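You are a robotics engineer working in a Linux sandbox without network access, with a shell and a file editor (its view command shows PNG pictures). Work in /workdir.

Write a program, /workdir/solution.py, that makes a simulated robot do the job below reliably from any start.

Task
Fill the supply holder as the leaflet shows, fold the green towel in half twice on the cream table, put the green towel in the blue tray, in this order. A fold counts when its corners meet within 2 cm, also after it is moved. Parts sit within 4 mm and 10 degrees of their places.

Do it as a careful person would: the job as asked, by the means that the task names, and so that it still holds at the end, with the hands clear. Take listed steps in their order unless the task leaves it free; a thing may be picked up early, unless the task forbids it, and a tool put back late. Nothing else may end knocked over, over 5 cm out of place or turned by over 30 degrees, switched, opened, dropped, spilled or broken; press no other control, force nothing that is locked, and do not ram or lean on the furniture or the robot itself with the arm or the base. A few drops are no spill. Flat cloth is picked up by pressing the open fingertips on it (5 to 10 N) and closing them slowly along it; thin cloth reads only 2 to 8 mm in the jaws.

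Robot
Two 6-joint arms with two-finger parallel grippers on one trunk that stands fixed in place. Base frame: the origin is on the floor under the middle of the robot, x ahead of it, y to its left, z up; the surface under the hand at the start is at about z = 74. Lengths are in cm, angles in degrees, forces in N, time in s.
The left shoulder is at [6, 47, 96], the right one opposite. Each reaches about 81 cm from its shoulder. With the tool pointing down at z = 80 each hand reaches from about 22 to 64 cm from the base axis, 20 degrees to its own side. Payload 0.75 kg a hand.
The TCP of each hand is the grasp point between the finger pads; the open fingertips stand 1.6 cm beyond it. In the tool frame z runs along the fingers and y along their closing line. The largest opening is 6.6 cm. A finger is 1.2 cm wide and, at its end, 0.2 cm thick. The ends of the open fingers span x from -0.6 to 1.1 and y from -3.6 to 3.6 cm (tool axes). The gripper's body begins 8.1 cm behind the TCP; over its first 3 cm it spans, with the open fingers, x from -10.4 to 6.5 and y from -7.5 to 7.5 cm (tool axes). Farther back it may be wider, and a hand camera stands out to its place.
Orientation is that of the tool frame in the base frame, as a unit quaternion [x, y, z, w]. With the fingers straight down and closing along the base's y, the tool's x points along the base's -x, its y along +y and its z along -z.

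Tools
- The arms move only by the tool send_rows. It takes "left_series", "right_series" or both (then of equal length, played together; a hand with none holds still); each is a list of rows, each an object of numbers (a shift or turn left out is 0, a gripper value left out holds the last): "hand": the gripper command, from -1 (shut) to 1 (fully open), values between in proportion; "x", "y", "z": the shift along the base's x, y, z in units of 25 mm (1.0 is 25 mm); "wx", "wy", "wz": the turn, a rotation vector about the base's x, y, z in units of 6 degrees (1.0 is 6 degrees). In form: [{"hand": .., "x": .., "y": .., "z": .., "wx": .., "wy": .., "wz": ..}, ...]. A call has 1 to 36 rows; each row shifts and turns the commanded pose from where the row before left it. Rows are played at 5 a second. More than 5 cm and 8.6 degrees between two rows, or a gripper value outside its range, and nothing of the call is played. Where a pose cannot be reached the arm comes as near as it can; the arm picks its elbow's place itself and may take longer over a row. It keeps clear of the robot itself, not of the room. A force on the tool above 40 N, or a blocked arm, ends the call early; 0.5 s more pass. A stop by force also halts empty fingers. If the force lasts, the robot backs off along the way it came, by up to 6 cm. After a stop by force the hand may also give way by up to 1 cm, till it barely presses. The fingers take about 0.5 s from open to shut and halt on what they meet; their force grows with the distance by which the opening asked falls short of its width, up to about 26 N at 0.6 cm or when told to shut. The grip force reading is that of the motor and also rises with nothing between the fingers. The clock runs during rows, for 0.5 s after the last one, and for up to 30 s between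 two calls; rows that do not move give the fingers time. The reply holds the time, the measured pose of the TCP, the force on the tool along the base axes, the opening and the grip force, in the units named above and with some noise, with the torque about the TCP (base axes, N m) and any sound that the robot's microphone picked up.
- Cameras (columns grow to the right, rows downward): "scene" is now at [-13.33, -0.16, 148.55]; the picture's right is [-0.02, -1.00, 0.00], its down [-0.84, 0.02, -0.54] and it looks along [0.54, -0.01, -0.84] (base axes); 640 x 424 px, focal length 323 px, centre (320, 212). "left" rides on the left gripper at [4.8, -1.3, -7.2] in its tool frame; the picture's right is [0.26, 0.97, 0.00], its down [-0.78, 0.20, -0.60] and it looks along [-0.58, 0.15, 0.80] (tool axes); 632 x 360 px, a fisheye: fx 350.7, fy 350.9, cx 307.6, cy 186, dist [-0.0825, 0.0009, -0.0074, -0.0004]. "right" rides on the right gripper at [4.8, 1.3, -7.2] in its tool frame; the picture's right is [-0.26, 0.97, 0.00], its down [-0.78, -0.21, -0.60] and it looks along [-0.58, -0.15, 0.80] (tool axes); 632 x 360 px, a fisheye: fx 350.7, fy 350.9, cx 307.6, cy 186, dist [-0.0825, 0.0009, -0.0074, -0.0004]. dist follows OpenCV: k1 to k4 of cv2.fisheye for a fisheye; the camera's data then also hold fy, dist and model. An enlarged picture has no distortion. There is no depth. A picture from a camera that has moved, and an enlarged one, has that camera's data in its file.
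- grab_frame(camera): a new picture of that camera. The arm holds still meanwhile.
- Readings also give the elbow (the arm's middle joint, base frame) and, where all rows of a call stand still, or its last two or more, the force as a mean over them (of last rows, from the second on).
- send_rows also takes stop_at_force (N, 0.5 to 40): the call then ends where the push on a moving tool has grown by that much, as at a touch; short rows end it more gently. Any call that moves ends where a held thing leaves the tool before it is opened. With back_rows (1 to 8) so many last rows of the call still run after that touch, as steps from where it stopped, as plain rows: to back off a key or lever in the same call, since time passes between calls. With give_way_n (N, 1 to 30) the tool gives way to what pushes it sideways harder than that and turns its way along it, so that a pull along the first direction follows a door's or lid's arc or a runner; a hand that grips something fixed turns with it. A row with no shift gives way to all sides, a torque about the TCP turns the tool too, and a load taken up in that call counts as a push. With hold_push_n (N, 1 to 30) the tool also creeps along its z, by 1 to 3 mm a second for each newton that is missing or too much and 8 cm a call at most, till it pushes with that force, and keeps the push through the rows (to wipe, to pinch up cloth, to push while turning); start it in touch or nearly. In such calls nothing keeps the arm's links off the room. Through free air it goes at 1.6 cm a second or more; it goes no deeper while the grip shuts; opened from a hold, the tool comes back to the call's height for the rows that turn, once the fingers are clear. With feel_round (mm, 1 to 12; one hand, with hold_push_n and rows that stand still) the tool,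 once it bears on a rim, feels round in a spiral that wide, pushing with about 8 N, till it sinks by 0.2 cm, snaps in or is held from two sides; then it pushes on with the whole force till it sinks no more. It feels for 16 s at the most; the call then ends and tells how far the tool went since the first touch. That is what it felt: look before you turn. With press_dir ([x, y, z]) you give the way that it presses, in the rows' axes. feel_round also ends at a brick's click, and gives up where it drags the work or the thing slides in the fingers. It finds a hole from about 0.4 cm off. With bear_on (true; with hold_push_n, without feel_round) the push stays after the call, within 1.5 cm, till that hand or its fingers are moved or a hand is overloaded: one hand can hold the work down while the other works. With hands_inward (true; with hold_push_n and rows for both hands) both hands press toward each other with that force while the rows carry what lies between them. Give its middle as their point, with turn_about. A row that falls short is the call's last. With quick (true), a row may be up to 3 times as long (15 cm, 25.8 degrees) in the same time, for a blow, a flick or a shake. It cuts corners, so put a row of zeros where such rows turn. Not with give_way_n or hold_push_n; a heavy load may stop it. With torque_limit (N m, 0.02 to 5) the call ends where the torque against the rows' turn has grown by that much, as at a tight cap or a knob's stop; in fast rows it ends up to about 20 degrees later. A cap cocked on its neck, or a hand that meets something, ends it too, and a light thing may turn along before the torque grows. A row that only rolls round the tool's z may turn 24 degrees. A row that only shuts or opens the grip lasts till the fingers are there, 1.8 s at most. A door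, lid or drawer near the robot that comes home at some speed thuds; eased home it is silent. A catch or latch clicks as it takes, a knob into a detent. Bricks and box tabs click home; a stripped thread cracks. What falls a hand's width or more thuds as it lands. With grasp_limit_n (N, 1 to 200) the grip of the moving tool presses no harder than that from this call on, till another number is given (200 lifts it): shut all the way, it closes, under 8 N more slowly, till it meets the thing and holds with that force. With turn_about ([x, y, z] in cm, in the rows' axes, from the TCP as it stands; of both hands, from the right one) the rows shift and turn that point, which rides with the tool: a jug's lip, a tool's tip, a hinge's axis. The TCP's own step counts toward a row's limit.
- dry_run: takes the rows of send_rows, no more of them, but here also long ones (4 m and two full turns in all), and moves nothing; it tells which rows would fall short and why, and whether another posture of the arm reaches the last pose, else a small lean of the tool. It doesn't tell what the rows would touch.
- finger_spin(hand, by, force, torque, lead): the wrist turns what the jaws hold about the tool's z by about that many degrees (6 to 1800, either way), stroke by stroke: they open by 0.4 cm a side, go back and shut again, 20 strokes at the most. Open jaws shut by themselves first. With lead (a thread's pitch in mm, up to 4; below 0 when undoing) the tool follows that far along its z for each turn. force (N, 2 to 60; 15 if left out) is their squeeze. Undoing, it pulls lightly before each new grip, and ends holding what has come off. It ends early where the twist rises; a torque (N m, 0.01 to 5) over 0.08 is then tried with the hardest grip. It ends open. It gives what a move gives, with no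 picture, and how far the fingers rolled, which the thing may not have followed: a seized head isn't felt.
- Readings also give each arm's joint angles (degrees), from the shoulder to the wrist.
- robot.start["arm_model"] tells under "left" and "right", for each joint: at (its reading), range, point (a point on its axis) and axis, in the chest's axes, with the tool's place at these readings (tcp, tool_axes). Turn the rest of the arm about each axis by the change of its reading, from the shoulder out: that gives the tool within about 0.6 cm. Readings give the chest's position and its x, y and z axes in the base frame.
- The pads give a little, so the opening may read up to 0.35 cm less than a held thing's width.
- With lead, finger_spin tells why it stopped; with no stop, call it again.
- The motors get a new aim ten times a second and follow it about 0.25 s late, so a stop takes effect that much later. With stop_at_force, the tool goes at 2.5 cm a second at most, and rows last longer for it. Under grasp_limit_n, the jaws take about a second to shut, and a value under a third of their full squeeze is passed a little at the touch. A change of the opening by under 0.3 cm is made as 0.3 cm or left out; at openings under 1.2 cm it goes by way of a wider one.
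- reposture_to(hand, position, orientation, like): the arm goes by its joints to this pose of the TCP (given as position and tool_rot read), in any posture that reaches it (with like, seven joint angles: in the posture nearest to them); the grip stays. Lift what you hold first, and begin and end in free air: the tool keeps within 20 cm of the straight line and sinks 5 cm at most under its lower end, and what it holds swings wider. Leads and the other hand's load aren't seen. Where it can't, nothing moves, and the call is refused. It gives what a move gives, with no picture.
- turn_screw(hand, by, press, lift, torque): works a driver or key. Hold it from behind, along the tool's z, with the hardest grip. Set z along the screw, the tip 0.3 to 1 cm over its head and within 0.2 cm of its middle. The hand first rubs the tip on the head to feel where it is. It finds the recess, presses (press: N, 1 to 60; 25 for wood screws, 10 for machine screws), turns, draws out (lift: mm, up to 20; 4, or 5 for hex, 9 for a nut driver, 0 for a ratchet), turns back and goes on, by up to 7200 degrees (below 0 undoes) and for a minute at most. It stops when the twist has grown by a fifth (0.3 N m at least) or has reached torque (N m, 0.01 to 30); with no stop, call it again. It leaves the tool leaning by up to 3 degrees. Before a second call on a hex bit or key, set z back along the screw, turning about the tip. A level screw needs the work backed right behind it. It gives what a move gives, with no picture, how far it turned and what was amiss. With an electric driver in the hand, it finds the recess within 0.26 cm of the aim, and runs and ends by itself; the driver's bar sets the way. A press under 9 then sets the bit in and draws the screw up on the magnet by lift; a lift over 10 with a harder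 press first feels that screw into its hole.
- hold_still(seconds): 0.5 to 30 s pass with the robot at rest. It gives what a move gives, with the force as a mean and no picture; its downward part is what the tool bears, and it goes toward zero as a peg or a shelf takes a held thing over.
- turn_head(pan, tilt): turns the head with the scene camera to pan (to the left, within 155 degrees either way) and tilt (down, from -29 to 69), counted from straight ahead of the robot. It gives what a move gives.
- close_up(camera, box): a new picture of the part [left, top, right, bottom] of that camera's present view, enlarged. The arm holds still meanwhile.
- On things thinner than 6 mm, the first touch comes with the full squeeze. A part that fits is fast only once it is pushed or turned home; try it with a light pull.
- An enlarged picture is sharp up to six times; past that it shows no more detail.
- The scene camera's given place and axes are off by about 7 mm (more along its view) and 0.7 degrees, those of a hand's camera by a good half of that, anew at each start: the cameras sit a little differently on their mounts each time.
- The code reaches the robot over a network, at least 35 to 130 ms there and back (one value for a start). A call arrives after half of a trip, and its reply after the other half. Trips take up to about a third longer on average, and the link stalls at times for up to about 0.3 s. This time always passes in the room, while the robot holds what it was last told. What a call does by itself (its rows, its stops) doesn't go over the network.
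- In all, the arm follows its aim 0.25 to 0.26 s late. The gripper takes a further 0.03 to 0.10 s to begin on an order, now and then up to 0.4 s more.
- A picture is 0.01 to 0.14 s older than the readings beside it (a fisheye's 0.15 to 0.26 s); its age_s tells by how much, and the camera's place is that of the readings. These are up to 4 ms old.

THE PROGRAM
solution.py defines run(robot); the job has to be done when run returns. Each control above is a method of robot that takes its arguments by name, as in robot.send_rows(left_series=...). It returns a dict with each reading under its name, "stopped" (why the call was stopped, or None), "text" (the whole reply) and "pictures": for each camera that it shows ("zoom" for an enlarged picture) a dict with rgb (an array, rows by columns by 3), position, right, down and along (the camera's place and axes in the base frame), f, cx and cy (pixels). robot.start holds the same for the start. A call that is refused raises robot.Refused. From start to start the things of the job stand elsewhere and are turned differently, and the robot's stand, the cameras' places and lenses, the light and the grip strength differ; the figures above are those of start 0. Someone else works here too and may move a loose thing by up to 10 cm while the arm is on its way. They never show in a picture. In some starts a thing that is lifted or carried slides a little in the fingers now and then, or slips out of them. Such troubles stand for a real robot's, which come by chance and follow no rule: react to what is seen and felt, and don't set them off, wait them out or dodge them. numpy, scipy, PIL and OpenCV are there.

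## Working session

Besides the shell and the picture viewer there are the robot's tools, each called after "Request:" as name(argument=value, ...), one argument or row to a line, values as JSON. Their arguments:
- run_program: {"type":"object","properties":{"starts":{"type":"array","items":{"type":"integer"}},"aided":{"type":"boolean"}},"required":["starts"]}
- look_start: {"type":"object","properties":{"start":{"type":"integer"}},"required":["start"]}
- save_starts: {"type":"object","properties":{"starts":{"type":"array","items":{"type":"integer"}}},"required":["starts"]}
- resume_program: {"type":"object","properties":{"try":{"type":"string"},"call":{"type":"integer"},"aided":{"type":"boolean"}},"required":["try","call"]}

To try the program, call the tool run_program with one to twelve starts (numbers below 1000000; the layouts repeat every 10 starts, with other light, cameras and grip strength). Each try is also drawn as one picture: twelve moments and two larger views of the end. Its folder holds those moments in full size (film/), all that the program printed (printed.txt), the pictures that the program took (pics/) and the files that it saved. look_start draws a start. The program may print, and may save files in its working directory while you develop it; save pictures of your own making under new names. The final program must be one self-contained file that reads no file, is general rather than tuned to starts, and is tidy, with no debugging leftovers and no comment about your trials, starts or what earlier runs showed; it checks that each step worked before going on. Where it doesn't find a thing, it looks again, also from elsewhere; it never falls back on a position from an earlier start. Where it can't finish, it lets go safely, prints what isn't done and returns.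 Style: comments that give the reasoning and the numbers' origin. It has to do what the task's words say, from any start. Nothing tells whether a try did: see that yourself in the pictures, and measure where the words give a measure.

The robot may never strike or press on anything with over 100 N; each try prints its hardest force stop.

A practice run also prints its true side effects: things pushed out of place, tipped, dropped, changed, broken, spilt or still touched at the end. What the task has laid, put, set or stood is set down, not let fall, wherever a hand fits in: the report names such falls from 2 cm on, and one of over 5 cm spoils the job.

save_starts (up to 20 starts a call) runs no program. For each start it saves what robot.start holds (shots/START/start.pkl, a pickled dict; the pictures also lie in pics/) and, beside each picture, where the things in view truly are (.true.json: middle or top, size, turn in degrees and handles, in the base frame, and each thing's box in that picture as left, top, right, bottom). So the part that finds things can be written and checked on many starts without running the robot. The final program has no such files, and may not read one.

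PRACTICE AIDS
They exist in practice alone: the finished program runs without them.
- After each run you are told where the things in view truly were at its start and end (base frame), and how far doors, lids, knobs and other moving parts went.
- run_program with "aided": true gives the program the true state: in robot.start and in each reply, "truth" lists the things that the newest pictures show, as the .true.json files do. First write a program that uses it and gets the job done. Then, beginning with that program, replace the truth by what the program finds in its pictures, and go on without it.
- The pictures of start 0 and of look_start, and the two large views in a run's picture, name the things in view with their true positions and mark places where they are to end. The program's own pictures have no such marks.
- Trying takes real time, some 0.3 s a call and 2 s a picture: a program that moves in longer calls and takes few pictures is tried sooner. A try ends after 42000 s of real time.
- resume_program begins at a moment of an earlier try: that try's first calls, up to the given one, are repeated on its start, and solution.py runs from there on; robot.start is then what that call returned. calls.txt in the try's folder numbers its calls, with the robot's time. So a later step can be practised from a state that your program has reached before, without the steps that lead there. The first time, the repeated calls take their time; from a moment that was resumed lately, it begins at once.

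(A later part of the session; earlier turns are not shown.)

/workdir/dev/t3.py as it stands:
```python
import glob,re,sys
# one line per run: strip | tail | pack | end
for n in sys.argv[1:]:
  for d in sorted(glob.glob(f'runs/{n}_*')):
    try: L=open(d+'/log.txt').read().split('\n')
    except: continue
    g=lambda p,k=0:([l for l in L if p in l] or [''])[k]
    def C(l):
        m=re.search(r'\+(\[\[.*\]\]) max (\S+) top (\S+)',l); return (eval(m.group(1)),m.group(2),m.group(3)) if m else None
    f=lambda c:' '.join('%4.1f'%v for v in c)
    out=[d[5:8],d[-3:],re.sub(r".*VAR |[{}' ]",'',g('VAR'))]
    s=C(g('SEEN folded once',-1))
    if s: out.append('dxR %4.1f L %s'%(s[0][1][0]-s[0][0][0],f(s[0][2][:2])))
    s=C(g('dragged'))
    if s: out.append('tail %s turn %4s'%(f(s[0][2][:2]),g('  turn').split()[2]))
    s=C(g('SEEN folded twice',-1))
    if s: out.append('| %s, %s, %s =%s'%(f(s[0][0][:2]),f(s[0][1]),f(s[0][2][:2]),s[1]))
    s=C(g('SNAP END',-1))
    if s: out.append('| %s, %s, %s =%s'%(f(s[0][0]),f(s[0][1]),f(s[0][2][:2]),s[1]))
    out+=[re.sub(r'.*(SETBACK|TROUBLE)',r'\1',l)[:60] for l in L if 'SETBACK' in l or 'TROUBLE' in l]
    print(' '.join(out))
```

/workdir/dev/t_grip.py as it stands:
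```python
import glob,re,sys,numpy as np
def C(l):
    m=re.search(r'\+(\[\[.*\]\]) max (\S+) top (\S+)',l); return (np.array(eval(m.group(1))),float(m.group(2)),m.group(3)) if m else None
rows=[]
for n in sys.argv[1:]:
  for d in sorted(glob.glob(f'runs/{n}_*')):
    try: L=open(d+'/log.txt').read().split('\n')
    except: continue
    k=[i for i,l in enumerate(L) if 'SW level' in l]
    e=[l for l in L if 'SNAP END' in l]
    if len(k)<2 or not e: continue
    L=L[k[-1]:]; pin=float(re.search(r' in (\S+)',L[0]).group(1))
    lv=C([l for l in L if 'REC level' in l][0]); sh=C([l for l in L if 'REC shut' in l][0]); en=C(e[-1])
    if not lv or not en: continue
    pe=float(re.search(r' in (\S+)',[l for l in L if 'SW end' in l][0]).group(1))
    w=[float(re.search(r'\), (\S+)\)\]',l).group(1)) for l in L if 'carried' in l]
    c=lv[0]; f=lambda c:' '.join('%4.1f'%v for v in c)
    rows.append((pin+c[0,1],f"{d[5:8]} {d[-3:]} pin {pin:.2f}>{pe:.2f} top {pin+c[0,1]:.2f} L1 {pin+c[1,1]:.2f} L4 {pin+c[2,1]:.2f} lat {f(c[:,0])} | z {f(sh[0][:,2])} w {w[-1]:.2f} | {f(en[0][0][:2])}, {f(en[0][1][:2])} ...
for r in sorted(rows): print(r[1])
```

Request:
run_program(
  starts=[342,343,344,345,346,347,348,349,350,351,352,353],
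  aided=true,
)

```text
start 342: the program ran to its end; ended at 252 s after 199 calls; force stops 0; side effects: none; picture: runs/084_start342/film.png
truly, at the start (base frame, cm): green wire spool middle [55.9, 51.4, 75.5], turned 69.0 degrees; red wire spool middle [49.5, 28.3, 75.5], turned -66.0 degrees; black wire spool middle [38.4, 42.5, 75.5], turned -151.0 degrees; glue bottle middle [38.4, 33.8, 77.9], turned 65.0 degrees; blue fuse jar middle [33.7, 53.8, 76.1], turned 80.0 degrees; yellow grease pot middle [43.2, 53.1, 75.6], turned -28.0 degrees; green towel middle [51.9, 0.5, 74.1], its own corners [[34.6, 18.9, 74.1], [40.8, -20.8, 74.1], [68.3, -17.5, 74.1], [62.1, 22.1, 74.1]], 100% lying open; cream table top [65.0, 1.5, 74.0], turned -90.0 degrees; towel tray top [50.0, -33.0, 74.4], turned -90.0 degrees; blue tray middle [50.0, -33.0, 75.7], turned -90.0 degrees
truly, at the end (base frame, cm): green wire spool middle [55.9, 51.4, 75.5], turned 69.0 degrees; red wire spool middle [49.5, 28.3, 75.5], turned -66.0 degrees; black wire spool middle [38.4, 42.5, 75.5], turned -151.0 degrees; glue bottle middle [38.4, 33.8, 77.9], turned 65.0 degrees; blue fuse jar middle [33.7, 53.8, 76.1], turned 80.0 degrees; yellow grease pot middle [43.2, 53.1, 75.6], turned -28.0 degrees; green towel middle [50.3, -33.8, 74.9], its own corners [[41.4, -41.3, 74.5], [40.2, -40.1, 74.5], [41.4, -40.4, 74.8], [43.2, -40.8, 74.5]], 28% lying open; cream table top [65.0, 1.5, 74.0], turned -90.0 degrees; towel tray top [50.0, -33.0, 74.4], turned -90.0 degrees
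All done.

start 343: the program ran to its end; ended at 254 s after 199 calls; force stops 0; side effects: none; picture: runs/084_start343/film.png
truly, at the start (base frame, cm): green wire spool middle [32.6, 54.3, 75.5], turned -175.0 degrees; red wire spool middle [37.7, 35.2, 75.5], turned -91.0 degrees; black wire spool middle [39.2, 27.8, 75.5], turned 89.0 degrees; glue bottle middle [47.2, 51.1, 77.9], turned -42.0 degrees; blue fuse jar middle [44.4, 42.1, 76.1], turned -132.0 degrees; yellow grease pot middle [30.3, 42.2, 75.6], turned -99.0 degrees; green towel middle [46.2, -1.3, 74.1], its own corners [[30.3, 18.3, 74.1], [33.5, -21.7, 74.1], [61.2, -20.5, 74.1], [58.0, 19.5, 74.1]], 100% lying open; cream table top [60.0, 1.5, 74.0], turned -90.0 degrees; towel tray top [45.0, -33.0, 74.4], turned -90.0 degrees; blue tray middle [45.0, -33.0, 75.7], turned -90.0 degrees
truly, at the end (base frame, cm): green wire spool middle [32.6, 54.3, 75.5], turned -175.0 degrees; red wire spool middle [37.7, 35.2, 75.5], turned -91.0 degrees; black wire spool middle [39.2, 27.8, 75.5], turned 89.0 degrees; glue bottle middle [47.2, 51.1, 77.9], turned -42.0 degrees; blue fuse jar middle [44.4, 42.1, 76.1], turned -132.0 degrees; yellow grease pot middle [30.3, 42.2, 75.6], turned -99.0 degrees; green towel middle [45.0, -34.5, 75.3], its own corners [[36.4, -40.4, 74.5], [33.6, -39.8, 74.5], [33.8, -40.1, 75.2], [50.8, -40.4, 74.5]], 26% lying open; cream table top [60.0, 1.5, 74.0], turned -90.0 degrees; towel tray top [45.0, -33.0, 74.4], turned -90.0 degrees; blue tray middle [45.0, -33.0, 75.7], turned -90.0 degrees
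All done.

start 344: the program ran to its end; ended at 237 s after 189 calls; force stops 0; side effects: none; picture: runs/084_start344/film.png
truly, at the start (base frame, cm): green wire spool middle [44.1, 29.9, 75.5], turned 84.0 degrees; red wire spool middle [34.8, 27.6, 75.5], turned 148.0 degrees; black wire spool middle [34.0, 43.8, 75.5], turned 72.0 degrees; glue bottle middle [42.9, 53.7, 77.9], turned -149.0 degrees; blue fuse jar middle [55.1, 51.4, 76.1], turned 86.0 degrees; yellow grease pot middle [30.4, 36.1, 75.6], turned 148.0 degrees; green towel middle [47.6, -1.1, 74.1], its own corners [[31.8, 18.6, 74.1], [34.8, -21.4, 74.1], [62.5, -20.4, 74.1], [59.5, 19.6, 74.1]], 100% lying open; cream table top [60.0, 1.5, 74.0], turned -90.0 degrees; towel tray top [45.0, -33.0, 74.4], turned -90.0 degrees; blue tray middle [45.0, -33.0, 75.7], turned -90.0 degrees
truly, at the end (base frame, cm): green wire spool middle [44.1, 29.9, 75.5], turned 84.0 degrees; red wire spool middle [34.8, 27.6, 75.5], turned 148.0 degrees; black wire spool middle [34.0, 43.8, 75.5], turned 72.0 degrees; glue bottle middle [42.9, 53.7, 77.9], turned -149.0 degrees; blue fuse jar middle [55.1, 51.4, 76.1], turned 86.0 degrees; yellow grease pot middle [30.4, 36.1, 75.6], turned 148.0 degrees; green towel middle [45.8, -32.8, 74.9], its own corners [[37.2, -40.7, 74.5], [37.4, -40.8, 74.7], [37.3, -40.1, 74.9], [38.7, -40.0, 74.5]], 27% lying open; cream table top [60.0, 1.5, 74.0], turned -90.0 degrees; towel tray top [45.0, -33.0, 74.4], turned -90.0 degrees; blue tray middle [45.0, -33.0, 75.7], turned -90.0 degrees
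All done.

start 345: the program ran to its end; ended at 258 s after 199 calls; force stops 0; side effects: none; picture: runs/084_start345/film.png
truly, at the start (base frame, cm): green wire spool middle [48.8, 53.8, 75.5], turned -96.0 degrees; red wire spool middle [43.6, 30.4, 75.5], turned 112.0 degrees; black wire spool middle [36.6, 29.2, 75.5], turned -179.0 degrees; glue bottle middle [39.0, 47.2, 77.9], turned -130.0 degrees; blue fuse jar middle [27.7, 30.0, 76.1], turned -71.0 degrees; yellow grease pot middle [38.2, 39.0, 75.6], turned 31.0 degrees; green towel middle [50.7, 0.0, 74.1], its own corners [[35.8, 20.4, 74.1], [37.0, -19.7, 74.1], [64.7, -19.9, 74.1], [63.5, 20.2, 74.1]], 100% lying open; cream table top [60.0, 1.5, 74.0], turned -90.0 degrees; towel tray top [45.0, -33.0, 74.4], turned -90.0 degrees; blue tray middle [45.0, -33.0, 75.7], turned -90.0 degrees
truly, at the end (base frame, cm): green wire spool middle [48.8, 53.8, 75.5], turned -96.0 degrees; red wire spool middle [43.6, 30.4, 75.5], turned 112.0 degrees; black wire spool middle [36.6, 29.2, 75.5], turned -179.0 degrees; glue bottle middle [39.0, 47.2, 77.9], turned -130.0 degrees; blue fuse jar middle [27.7, 30.0, 76.1], turned -71.0 degrees; yellow grease pot middle [38.2, 39.0, 75.6], turned 31.0 degrees; green towel middle [45.1, -34.8, 75.3], its own corners [[35.0, -39.9, 74.5], [33.6, -40.0, 74.5], [34.7, -39.9, 75.9], [50.5, -41.5, 74.6]], 28% lying open; cream table top [60.0, 1.5, 74.0], turned -90.0 degrees; towel tray top [45.0, -33.0, 74.4], turned -90.0 degrees; blue tray middle [45.0, -33.0, 75.7], turned -90.0 degrees
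All done.

start 346: the program ran to its end; ended at 300 s after 240 calls; force stops 0; side effects: none; picture: runs/084_start346/film.png
truly, at the start (base frame, cm): green wire spool middle [37.6, 50.0, 75.5], turned 9.0 degrees; red wire spool middle [33.7, 41.1, 75.5], turned 110.0 degrees; black wire spool middle [39.0, 30.3, 75.5], turned -22.0 degrees; glue bottle middle [30.3, 33.9, 77.9], turned 122.0 degrees; blue fuse jar middle [26.6, 51.7, 76.1], turned -160.0 degrees; yellow grease pot middle [26.2, 41.6, 75.6], turned 119.0 degrees; green towel middle [43.9, 1.6, 74.1], its own corners [[30.1, 22.7, 74.1], [29.3, -17.4, 74.1], [57.0, -19.0, 74.1], [57.8, 21.1, 74.1]], 100% lying open; cream table top [55.0, 1.5, 74.0], turned -90.0 degrees; towel tray top [40.0, -33.0, 74.4], turned -90.0 degrees; blue tray middle [40.0, -33.0, 75.7], turned -90.0 degrees; leaflet middle [71.9, 22.1, 87.3], turned -93.0 degrees
truly, at the end (base frame, cm): green wire spool middle [37.6, 50.0, 75.5], turned 9.0 degrees; red wire spool middle [33.7, 41.1, 75.5], turned 110.0 degrees; black wire spool middle [39.0, 30.3, 75.5], turned -22.0 degrees; glue bottle middle [30.3, 33.9, 77.9], turned 122.0 degrees; blue fuse jar middle [26.6, 51.7, 76.1], turned -160.0 degrees; yellow grease pot middle [26.2, 41.6, 75.6], turned 119.0 degrees; green towel middle [41.3, -34.1, 75.0], its own corners [[31.8, -40.5, 74.5], [31.8, -39.9, 74.7], [31.9, -39.9, 75.1], [35.1, -40.5, 74.5]], 28% lying open; cream table top [55.0, 1.5, 74.0], turned -90.0 degrees; towel tray top [40.0, -33.0, 74.4], turned -90.0 degrees; blue tray middle [40.0, -33.0, 75.7], turned -90.0 degrees
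The fingers do not hold all four layers: taking the towel again.
All done.

start 347: the program ran to its end; ended at 261 s after 204 calls; force stops 0; side effects: none; picture: runs/084_start347/film.png
truly, at the start (base frame, cm): green wire spool middle [46.6, 47.5, 75.5], turned 171.0 degrees; red wire spool middle [42.5, 29.1, 75.5], turned -100.0 degrees; black wire spool middle [51.5, 30.7, 75.5], turned -166.0 degrees; glue bottle middle [49.1, 37.0, 77.9], turned -175.0 degrees; blue fuse jar middle [42.7, 37.4, 76.1], turned 32.0 degrees; yellow grease pot middle [62.8, 51.9, 75.6], turned 32.0 degrees; green towel middle [52.9, -1.1, 74.1], its own corners [[37.2, 18.7, 74.1], [40.0, -21.3, 74.1], [67.7, -20.4, 74.1], [64.9, 19.6, 74.1]], 100% lying open; cream table top [70.0, 1.5, 74.0], turned -90.0 degrees; towel tray top [55.0, -33.0, 74.4], turned -90.0 degrees; blue tray middle [55.0, -33.0, 75.7], turned -90.0 degrees
truly, at the end (base frame, cm): green wire spool middle [46.6, 47.5, 75.5], turned 171.0 degrees; red wire spool middle [42.5, 29.1, 75.5], turned -100.0 degrees; black wire spool middle [51.5, 30.7, 75.5], turned -166.0 degrees; glue bottle middle [49.1, 37.0, 77.9], turned -175.0 degrees; blue fuse jar middle [42.7, 37.4, 76.1], turned 32.0 degrees; yellow grease pot middle [62.8, 51.9, 75.6], turned 32.0 degrees; green towel middle [57.3, -35.1, 75.2], its own corners [[46.4, -38.5, 74.5], [46.0, -38.2, 74.5], [46.2, -39.5, 74.9], [48.8, -39.6, 74.5]], 27% lying open; cream table top [70.0, 1.5, 74.0], turned -90.0 degrees; towel tray top [55.0, -33.0, 74.4], turned -90.0 degrees
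Stopped: the towel does not lie within the tray. Not done: put it in the tray.

start 348: the program ran to its end; ended at 236 s after 189 calls; force stops 0; side effects: none; picture: runs/084_start348/film.png
truly, at the start (base frame, cm): green wire spool middle [39.7, 51.2, 75.5], turned 84.0 degrees; red wire spool middle [38.2, 42.1, 75.5], turned 133.0 degrees; black wire spool middle [41.4, 32.9, 75.5], turned 86.0 degrees; glue bottle middle [31.3, 30.3, 77.9], turned 83.0 degrees; blue fuse jar middle [29.2, 47.0, 76.1], turned -40.0 degrees; yellow grease pot middle [50.6, 53.5, 75.6], turned 106.0 degrees; green towel middle [48.8, 1.0, 74.1], its own corners [[30.9, 18.8, 74.1], [38.3, -20.6, 74.1], [65.7, -16.5, 74.1], [58.3, 22.9, 74.1]], 100% lying open; cream table top [60.0, 1.5, 74.0], turned -90.0 degrees; towel tray top [45.0, -33.0, 74.4], turned -90.0 degrees; leaflet middle [74.4, 31.2, 87.3], turned -90.0 degrees; blue tray middle [45.0, -33.0, 75.7], turned -90.0 degrees
truly, at the end (base frame, cm): green wire spool middle [39.7, 51.2, 75.5], turned 84.0 degrees; red wire spool middle [38.2, 42.1, 75.5], turned 133.0 degrees; black wire spool middle [41.4, 32.9, 75.5], turned 86.0 degrees; glue bottle middle [31.3, 30.3, 77.9], turned 83.0 degrees; blue fuse jar middle [29.2, 47.0, 76.1], turned -40.0 degrees; yellow grease pot middle [50.6, 53.5, 75.6], turned 106.0 degrees; green towel middle [45.6, -33.3, 74.9], its own corners [[36.8, -41.2, 74.5], [37.1, -40.7, 74.7], [37.1, -41.1, 75.1], [38.4, -40.4, 74.5]], 26% lying open; cream table top [60.0, 1.5, 74.0], turned -90.0 degrees; towel tray top [45.0, -33.0, 74.4], turned -90.0 degrees; blue tray middle [45.0, -33.0, 75.7], turned -90.0 degrees
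All done.

start 349: the program ran to its end; ended at 264 s after 199 calls; force stops 0; side effects: none; picture: runs/084_start349/film.png
truly, at the start (base frame, cm): green wire spool middle [34.6, 45.2, 75.5], turned -155.0 degrees; red wire spool middle [45.6, 41.2, 75.5], turned 103.0 degrees; black wire spool middle [43.0, 30.4, 75.5], turned 171.0 degrees; glue bottle middle [30.0, 38.4, 77.9], turned 22.0 degrees; blue fuse jar middle [39.7, 55.9, 76.1], turned 141.0 degrees; yellow grease pot middle [34.3, 28.7, 75.6], turned -28.0 degrees; green towel middle [44.9, -0.4, 74.1], its own corners [[27.9, 18.3, 74.1], [33.4, -21.4, 74.1], [60.9, -18.7, 74.1], [55.5, 21.0, 74.1]], 100% lying open; cream table top [60.0, 1.5, 74.0], turned -90.0 degrees; towel tray top [45.0, -33.0, 74.4], turned -90.0 degrees; blue tray middle [45.0, -33.0, 75.7], turned -90.0 degrees
truly, at the end (base frame, cm): green wire spool middle [34.6, 45.2, 75.5], turned -155.0 degrees; red wire spool middle [45.6, 41.2, 75.5], turned 103.0 degrees; black wire spool middle [43.0, 30.4, 75.5], turned 171.0 degrees; glue bottle middle [30.0, 38.4, 77.9], turned 22.0 degrees; blue fuse jar middle [39.7, 55.9, 76.1], turned 141.0 degrees; yellow grease pot middle [34.3, 28.7, 75.6], turned -28.0 degrees; green towel middle [45.4, -34.1, 75.4], its own corners [[35.0, -40.2, 74.5], [34.3, -40.5, 74.7], [42.7, -37.4, 80.1], [41.2, -34.7, 74.5]], 27% lying open; cream table top [60.0, 1.5, 74.0], turned -90.0 degrees; towel tray top [45.0, -33.0, 74.4], turned -90.0 degrees; blue tray middle [45.0, -33.0, 75.7], turned -90.0 degrees
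All done.

start 350: the program ran to its end; ended at 257 s after 215 calls; force stops 0; side effects: none; picture: runs/084_start350/film.png
truly, at the start (base frame, cm): green wire spool middle [43.4, 43.1, 75.5], turned -92.0 degrees; red wire spool middle [40.3, 54.5, 75.5], turned -176.0 degrees; black wire spool middle [36.3, 27.5, 75.5], turned -26.0 degrees; glue bottle middle [49.8, 50.3, 77.9], turned -51.0 degrees; blue fuse jar middle [36.3, 34.7, 76.1], turned -118.0 degrees; yellow grease pot middle [34.6, 42.6, 75.6], turned 12.0 degrees; green towel middle [42.1, 2.2, 74.1], its own corners [[26.1, 21.8, 74.1], [29.5, -18.2, 74.1], [57.2, -16.9, 74.1], [53.8, 23.0, 74.1]], 100% lying open; cream table top [60.0, 1.5, 74.0], turned -90.0 degrees; towel tray top [45.0, -33.0, 74.4], turned -90.0 degrees; blue tray middle [45.0, -33.0, 75.7], turned -90.0 degrees; leaflet middle [75.4, 29.7, 87.3], turned -102.0 degrees
truly, at the end (base frame, cm): green wire spool middle [43.4, 43.1, 75.5], turned -92.0 degrees; red wire spool middle [40.3, 54.5, 75.5], turned -176.0 degrees; black wire spool middle [36.3, 27.5, 75.5], turned -26.0 degrees; glue bottle middle [49.8, 50.3, 77.9], turned -51.0 degrees; blue fuse jar middle [36.3, 34.7, 76.1], turned -118.0 degrees; yellow grease pot middle [34.6, 42.6, 75.6], turned 12.0 degrees; green towel middle [48.1, -34.9, 75.7], its own corners [[37.6, -39.6, 74.5], [35.6, -38.9, 74.5], [54.5, -23.4, 78.0], [40.5, -39.5, 74.5]], 32% lying open; cream table top [60.0, 1.5, 74.0], turned -90.0 degrees; towel tray top [45.0, -33.0, 74.4], turned -90.0 degrees; blue tray middle [45.0, -33.0, 75.7], turned -90.0 degrees
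Stopped: cannot find the tray. Not done: put it in the tray.

start 351: the program ran to its end; ended at 254 s after 199 calls; force stops 0; side effects: none; picture: runs/084_start351/film.png
truly, at the start (base frame, cm): green wire spool middle [42.2, 47.9, 75.5], turned -106.0 degrees; red wire spool middle [43.5, 39.5, 75.5], turned 169.0 degrees; black wire spool middle [41.1, 29.8, 75.5], turned 156.0 degrees; glue bottle middle [32.7, 34.9, 77.9], turned -107.0 degrees; blue fuse jar middle [29.2, 43.0, 76.1], turned 176.0 degrees; yellow grease pot middle [32.2, 53.2, 75.6], turned 138.0 degrees; green towel middle [50.4, 0.6, 74.1], its own corners [[35.0, 20.6, 74.1], [37.2, -19.4, 74.1], [64.9, -19.0, 74.1], [62.7, 21.1, 74.1]], 100% lying open; cream table top [60.0, 1.5, 74.0], turned -90.0 degrees; towel tray top [45.0, -33.0, 74.4], turned -90.0 degrees
truly, at the end (base frame, cm): green wire spool middle [42.2, 47.9, 75.5], turned -106.0 degrees; red wire spool middle [43.5, 39.5, 75.5], turned 169.0 degrees; black wire spool middle [41.1, 29.8, 75.5], turned 156.0 degrees; glue bottle middle [32.7, 34.9, 77.9], turned -107.0 degrees; blue fuse jar middle [29.2, 43.0, 76.1], turned 176.0 degrees; yellow grease pot middle [32.2, 53.2, 75.6], turned 138.0 degrees; green towel middle [45.4, -33.2, 74.9], its own corners [[36.6, -41.2, 74.5], [36.9, -41.0, 74.7], [36.7, -40.5, 75.0], [38.1, -40.5, 74.5]], 27% lying open; cream table top [60.0, 1.5, 74.0], turned -90.0 degrees; towel tray top [45.0, -33.0, 74.4], turned -90.0 degrees; blue tray middle [45.0, -33.0, 75.7], turned -90.0 degrees
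All done.

start 352: the program ran to its end; ended at 294 s after 240 calls; force stops 0; side effects: none; picture: runs/084_start352/film.png
truly, at the start (base frame, cm): green wire spool middle [55.9, 51.4, 75.5], turned 69.0 degrees; red wire spool middle [49.5, 28.3, 75.5], turned -66.0 degrees; black wire spool middle [38.4, 42.5, 75.5], turned -151.0 degrees; glue bottle middle [38.4, 33.8, 77.9], turned 65.0 degrees; blue fuse jar middle [33.7, 53.8, 76.1], turned 80.0 degrees; yellow grease pot middle [43.2, 53.1, 75.6], turned -28.0 degrees; green towel middle [51.9, 0.5, 74.1], its own corners [[34.6, 18.9, 74.1], [40.8, -20.8, 74.1], [68.3, -17.5, 74.1], [62.1, 22.1, 74.1]], 100% lying open; cream table top [65.0, 1.5, 74.0], turned -90.0 degrees; towel tray top [50.0, -33.0, 74.4], turned -90.0 degrees; leaflet middle [80.6, 33.0, 87.3], turned -103.0 degrees
truly, at the end (base frame, cm): green wire spool middle [55.9, 51.4, 75.5], turned 69.0 degrees; red wire spool middle [49.5, 28.3, 75.5], turned -66.0 degrees; black wire spool middle [38.4, 42.5, 75.5], turned -151.0 degrees; glue bottle middle [38.4, 33.8, 77.9], turned 65.0 degrees; blue fuse jar middle [33.7, 53.8, 76.1], turned 80.0 degrees; yellow grease pot middle [43.2, 53.1, 75.6], turned -28.0 degrees; green towel middle [51.9, -34.2, 75.5], its own corners [[52.1, -40.0, 74.5], [39.8, -40.6, 74.5], [40.2, -41.0, 74.6], [56.1, -41.2, 75.9]], 31% lying open; cream table top [65.0, 1.5, 74.0], turned -90.0 degrees; towel tray top [50.0, -33.0, 74.4], turned -90.0 degrees
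The fingers do not hold all four layers: taking the towel again.
All done.

start 353: the program ran to its end; ended at 304 s after 249 calls; force stops 0; side effects: none; picture: runs/084_start353/film.png
truly, at the start (base frame, cm): green wire spool middle [32.6, 54.3, 75.5], turned -175.0 degrees; red wire spool middle [37.7, 35.2, 75.5], turned -91.0 degrees; black wire spool middle [39.2, 27.8, 75.5], turned 89.0 degrees; glue bottle middle [47.2, 51.1, 77.9], turned -42.0 degrees; blue fuse jar middle [44.4, 42.1, 76.1], turned -132.0 degrees; yellow grease pot middle [30.3, 42.2, 75.6], turned -99.0 degrees; green towel middle [46.2, -1.3, 74.1], its own corners [[30.3, 18.3, 74.1], [33.5, -21.7, 74.1], [61.2, -20.5, 74.1], [58.0, 19.5, 74.1]], 100% lying open; cream table top [60.0, 1.5, 74.0], turned -90.0 degrees; towel tray top [45.0, -33.0, 74.4], turned -90.0 degrees; blue tray middle [45.0, -33.0, 75.7], turned -90.0 degrees
truly, at the end (base frame, cm): green wire spool middle [32.6, 54.3, 75.5], turned -175.0 degrees; red wire spool middle [37.7, 35.2, 75.5], turned -91.0 degrees; black wire spool middle [39.2, 27.8, 75.5], turned 89.0 degrees; glue bottle middle [47.2, 51.1, 77.9], turned -42.0 degrees; blue fuse jar middle [44.4, 42.1, 76.1], turned -132.0 degrees; yellow grease pot middle [30.3, 42.2, 75.6], turned -99.0 degrees; green towel middle [45.7, -29.9, 75.4], its own corners [[36.9, -20.7, 74.1], [35.4, -39.7, 74.5], [36.1, -40.4, 74.5], [38.1, -20.7, 74.1]], 36% lying open; cream table top [60.0, 1.5, 74.0], turned -90.0 degrees; towel tray top [45.0, -33.0, 74.4], turned -90.0 degrees; blue tray middle [45.0, -33.0, 75.7], turned -90.0 degrees
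The fingers do not hold all four layers: taking the towel again.
Stopped: the towel does not lie within the tray. Not done: put it in the tray.
```

```bash
cd /workdir; python3 dev/t3.py 084 | cut -c1-200; python3 dev/t_grip.py 084 | cut -c1-170; grep -H "REGRIP" runs/084_*/log.txt
```

```text
084 342 short:4.5,pin:6.15 dxR  0.3 L  0.5 -1.4 tail  0.7 -1.2 turn -2.0 |  0.7  0.0,  0.3 -0.3  0.5,  0.7 -1.2 =1.4 | -1.2  1.2  0.0,  0.0  0.9  0.3,  1.8  0.5 =3.1
084 343 short:4.5,pin:6.15 dxR  0.2 L  0.1 -1.5 tail  0.2 -1.4 turn -5.2 |  0.0 -0.6, -0.1 -1.2  0.9,  0.2 -1.5 =1.5 | -2.8  0.6  0.0, -2.6  0.3  0.7, 14.4  0.0 =17.2
084 344 short:4.5,pin:6.15 dxR  0.2 L  0.3 -1.3 tail  0.2 -1.4 turn -8.3 |  0.1 -0.2, -0.1 -1.3  0.8,  0.2 -1.5 =1.5 |  0.2 -0.1  0.2,  0.1  0.6  0.4,  1.5  0.7 =1.7
084 345 short:4.5,pin:6.15 dxR  0.2 L  0.2 -1.4 tail  0.3 -1.3 turn -7.2 |  0.0  0.0,  0.3 -1.3  0.9,  0.2 -1.3 =1.6 | -1.4 -0.1  0.0, -0.3  0.0  1.4, 15.5 -1.6 =17.0
084 346 short:4.25,pin:6.15 dxR  0.2 L  0.1 -1.4 tail  0.2 -1.2 turn -6.2 |  0.6  0.1,  0.2 -0.6  1.0, -0.4 -1.7 =2.1 |  0.0  0.6  0.2,  0.1  0.6  0.6,  3.3  0.0 =3.4
084 347 short:4.25,pin:6.15 dxR  0.4 L  0.1 -1.6 tail  0.2 -1.5 turn -7.2 |  0.3  0.1,  0.4 -0.3  1.1,  0.1 -1.6 =1.7 | -0.4  0.3  0.0, -0.2 -1.0  0.4,  2.4 -1.1 =3.1 TROUBLE the towel does not lie wi
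084 348 short:4.25,pin:6.15 dxR  0.3 L  0.0 -1.5 tail  0.0 -1.3 turn -7.2 |  0.4 -0.2, -0.5 -0.8  0.5,  0.1 -1.5 =1.5 |  0.3  0.5  0.2,  0.3  0.1  0.6,  1.6  0.8 =1.8
084 349 short:4.25,pin:6.15 dxR  0.4 L  0.1 -1.7 tail  0.2 -1.4 turn -7.2 |  2.1 -0.2,  2.5 -9.1  1.3,  0.2 -1.6 =9.5 | -0.7 -0.3  0.2,  7.7  2.8  5.6,  6.2  5.5 =10.5
084 350 short:4.5,pin:6.15 dxR  0.2 L  0.0 -1.7 tail  0.2 -1.4 turn -6.2 |  1.2  0.2,  2.0 -10.7  0.6,  0.2 -1.5 =10.9 | -2.0  0.7  0.0, 16.9 16.2  3.5,  2.9  0.1 =24.7 TROUBLE cannot find the tray
084 351 short:4.5,pin:6.15 dxR  0.2 L  0.3 -1.4 tail  0.3 -1.3 turn -5.2 |  0.1 -0.3,  0.4 -0.8  0.4,  0.3 -1.3 =1.3 |  0.3  0.2  0.2,  0.1  0.7  0.5,  1.5  0.7 =1.7
084 352 short:4.5,pin:6.15 dxR  0.6 L  0.3 -1.4 tail  0.3 -1.4 turn -3.1 |  0.7  0.4, -1.2  2.8  0.3, -1.5  0.9 =3.1 | -12.3 -0.6  0.0, -11.9 -1.0  0.1,  4.0 -1.2 =16.4
084 353 short:4.25,pin:6.15 dxR  0.2 L  0.1 -1.4 tail  0.2 -1.2 turn -7.2 | -0.4  0.1, -1.7 -1.3  0.3, -1.7 -4.2 =4.5 | -1.5 -19.0  0.4, -0.8 -19.7  0.4,  1.2  0.0 =19.8 TROUBLE the towel does not lie
084 343 pin 5.67>5.83 top 5.07 L1 4.27 L4 4.07 lat -0.1 -0.2  0.2 | z  0.8  3.5  0.1 w 0.44 | -2.8  0.6, -2.6  0.3, 14.4  0.0 =17.2 BAD
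084 342 pin 5.62>5.79 top 5.62 L1 5.32 L4 4.42 lat  0.6  0.2  0.7 | z  0.5  2.0 -1.3 w 0.44 | -1.2  1.2,  0.0  0.9,  1.8  0.5 =3.1 BAD
084 351 pin 6.06>6.17 top 5.66 L1 5.06 L4 4.66 lat  0.0  0.2  0.3 | z  0.2  4.4  0.8 w 0.49 |  0.3  0.2,  0.1  0.7,  1.5  0.7 =1.7 
084 350 pin 5.49>5.69 top 5.69 L1 -5.11 L4 4.09 lat  1.1  1.4  0.1 | z  0.1  0.3  0.5 w 0.30 | -2.0  0.7, 16.9 16.2,  2.9  0.1 =24.7 BAD
084 344 pin 5.98>6.22 top 5.78 L1 4.68 L4 4.48 lat  0.1 -0.1  0.1 | z  0.0  4.0  0.9 w 0.51 |  0.2 -0.1,  0.1  0.6,  1.5  0.7 =1.7 
084 348 pin 5.99>6.10 top 5.89 L1 5.19 L4 4.59 lat  0.3 -0.5  0.0 | z  0.0  4.7 -0.3 w 0.54 |  0.3  0.5,  0.3  0.1,  1.6  0.8 =1.8 
084 353 pin 5.84>6.06 top 5.94 L1 4.54 L4 1.64 lat -0.5 -1.8 -1.8 | z -0.4  4.2 -0.5 w 0.89 | -1.5 -19.0, -0.8 -19.7,  1.2  0.0 =19.8 BAD
084 347 pin 6.04>6.26 top 6.04 L1 4.94 L4 4.44 lat  0.2 -0.5  0.1 | z  0.5  3.2  0.4 w 0.49 | -0.4  0.3, -0.2 -1.0,  2.4 -1.1 =3.1 BAD
084 346 pin 6.00>5.91 top 6.20 L1 5.50 L4 4.40 lat  0.6  0.2 -0.5 | z  0.1  2.2  0.1 w 0.94 |  0.0  0.6,  0.1  0.6,  3.3  0.0 =3.4 BAD
084 349 pin 6.11>6.24 top 6.21 L1 -3.39 L4 4.51 lat  0.3  1.8  0.2 | z  0.0  0.4  0.0 w 0.49 | -0.7 -0.3,  7.7  2.8,  6.2  5.5 =10.5 BAD
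084 345 pin 6.29>6.65 top 6.29 L1 4.79 L4 4.99 lat -0.1  0.0  0.2 | z  1.0  2.9 -0.2 w 0.43 | -1.4 -0.1, -0.3  0.0, 15.5 -1.6 =17.0 BAD
084 352 pin 5.94>5.77 top 6.34 L1 8.74 L4 6.84 lat  0.6 -1.2 -1.5 | z -0.7  0.7  0.6 w 0.94 | -12.3 -0.6, -11.9 -1.0,  4.0 -1.2 =16.4 BAD
runs/084_start346/log.txt:[1880] REGRIP 0.43
runs/084_start352/log.txt:[1795] REGRIP 0.4
runs/084_start353/log.txt:[1673] REGRIP 0.43
```

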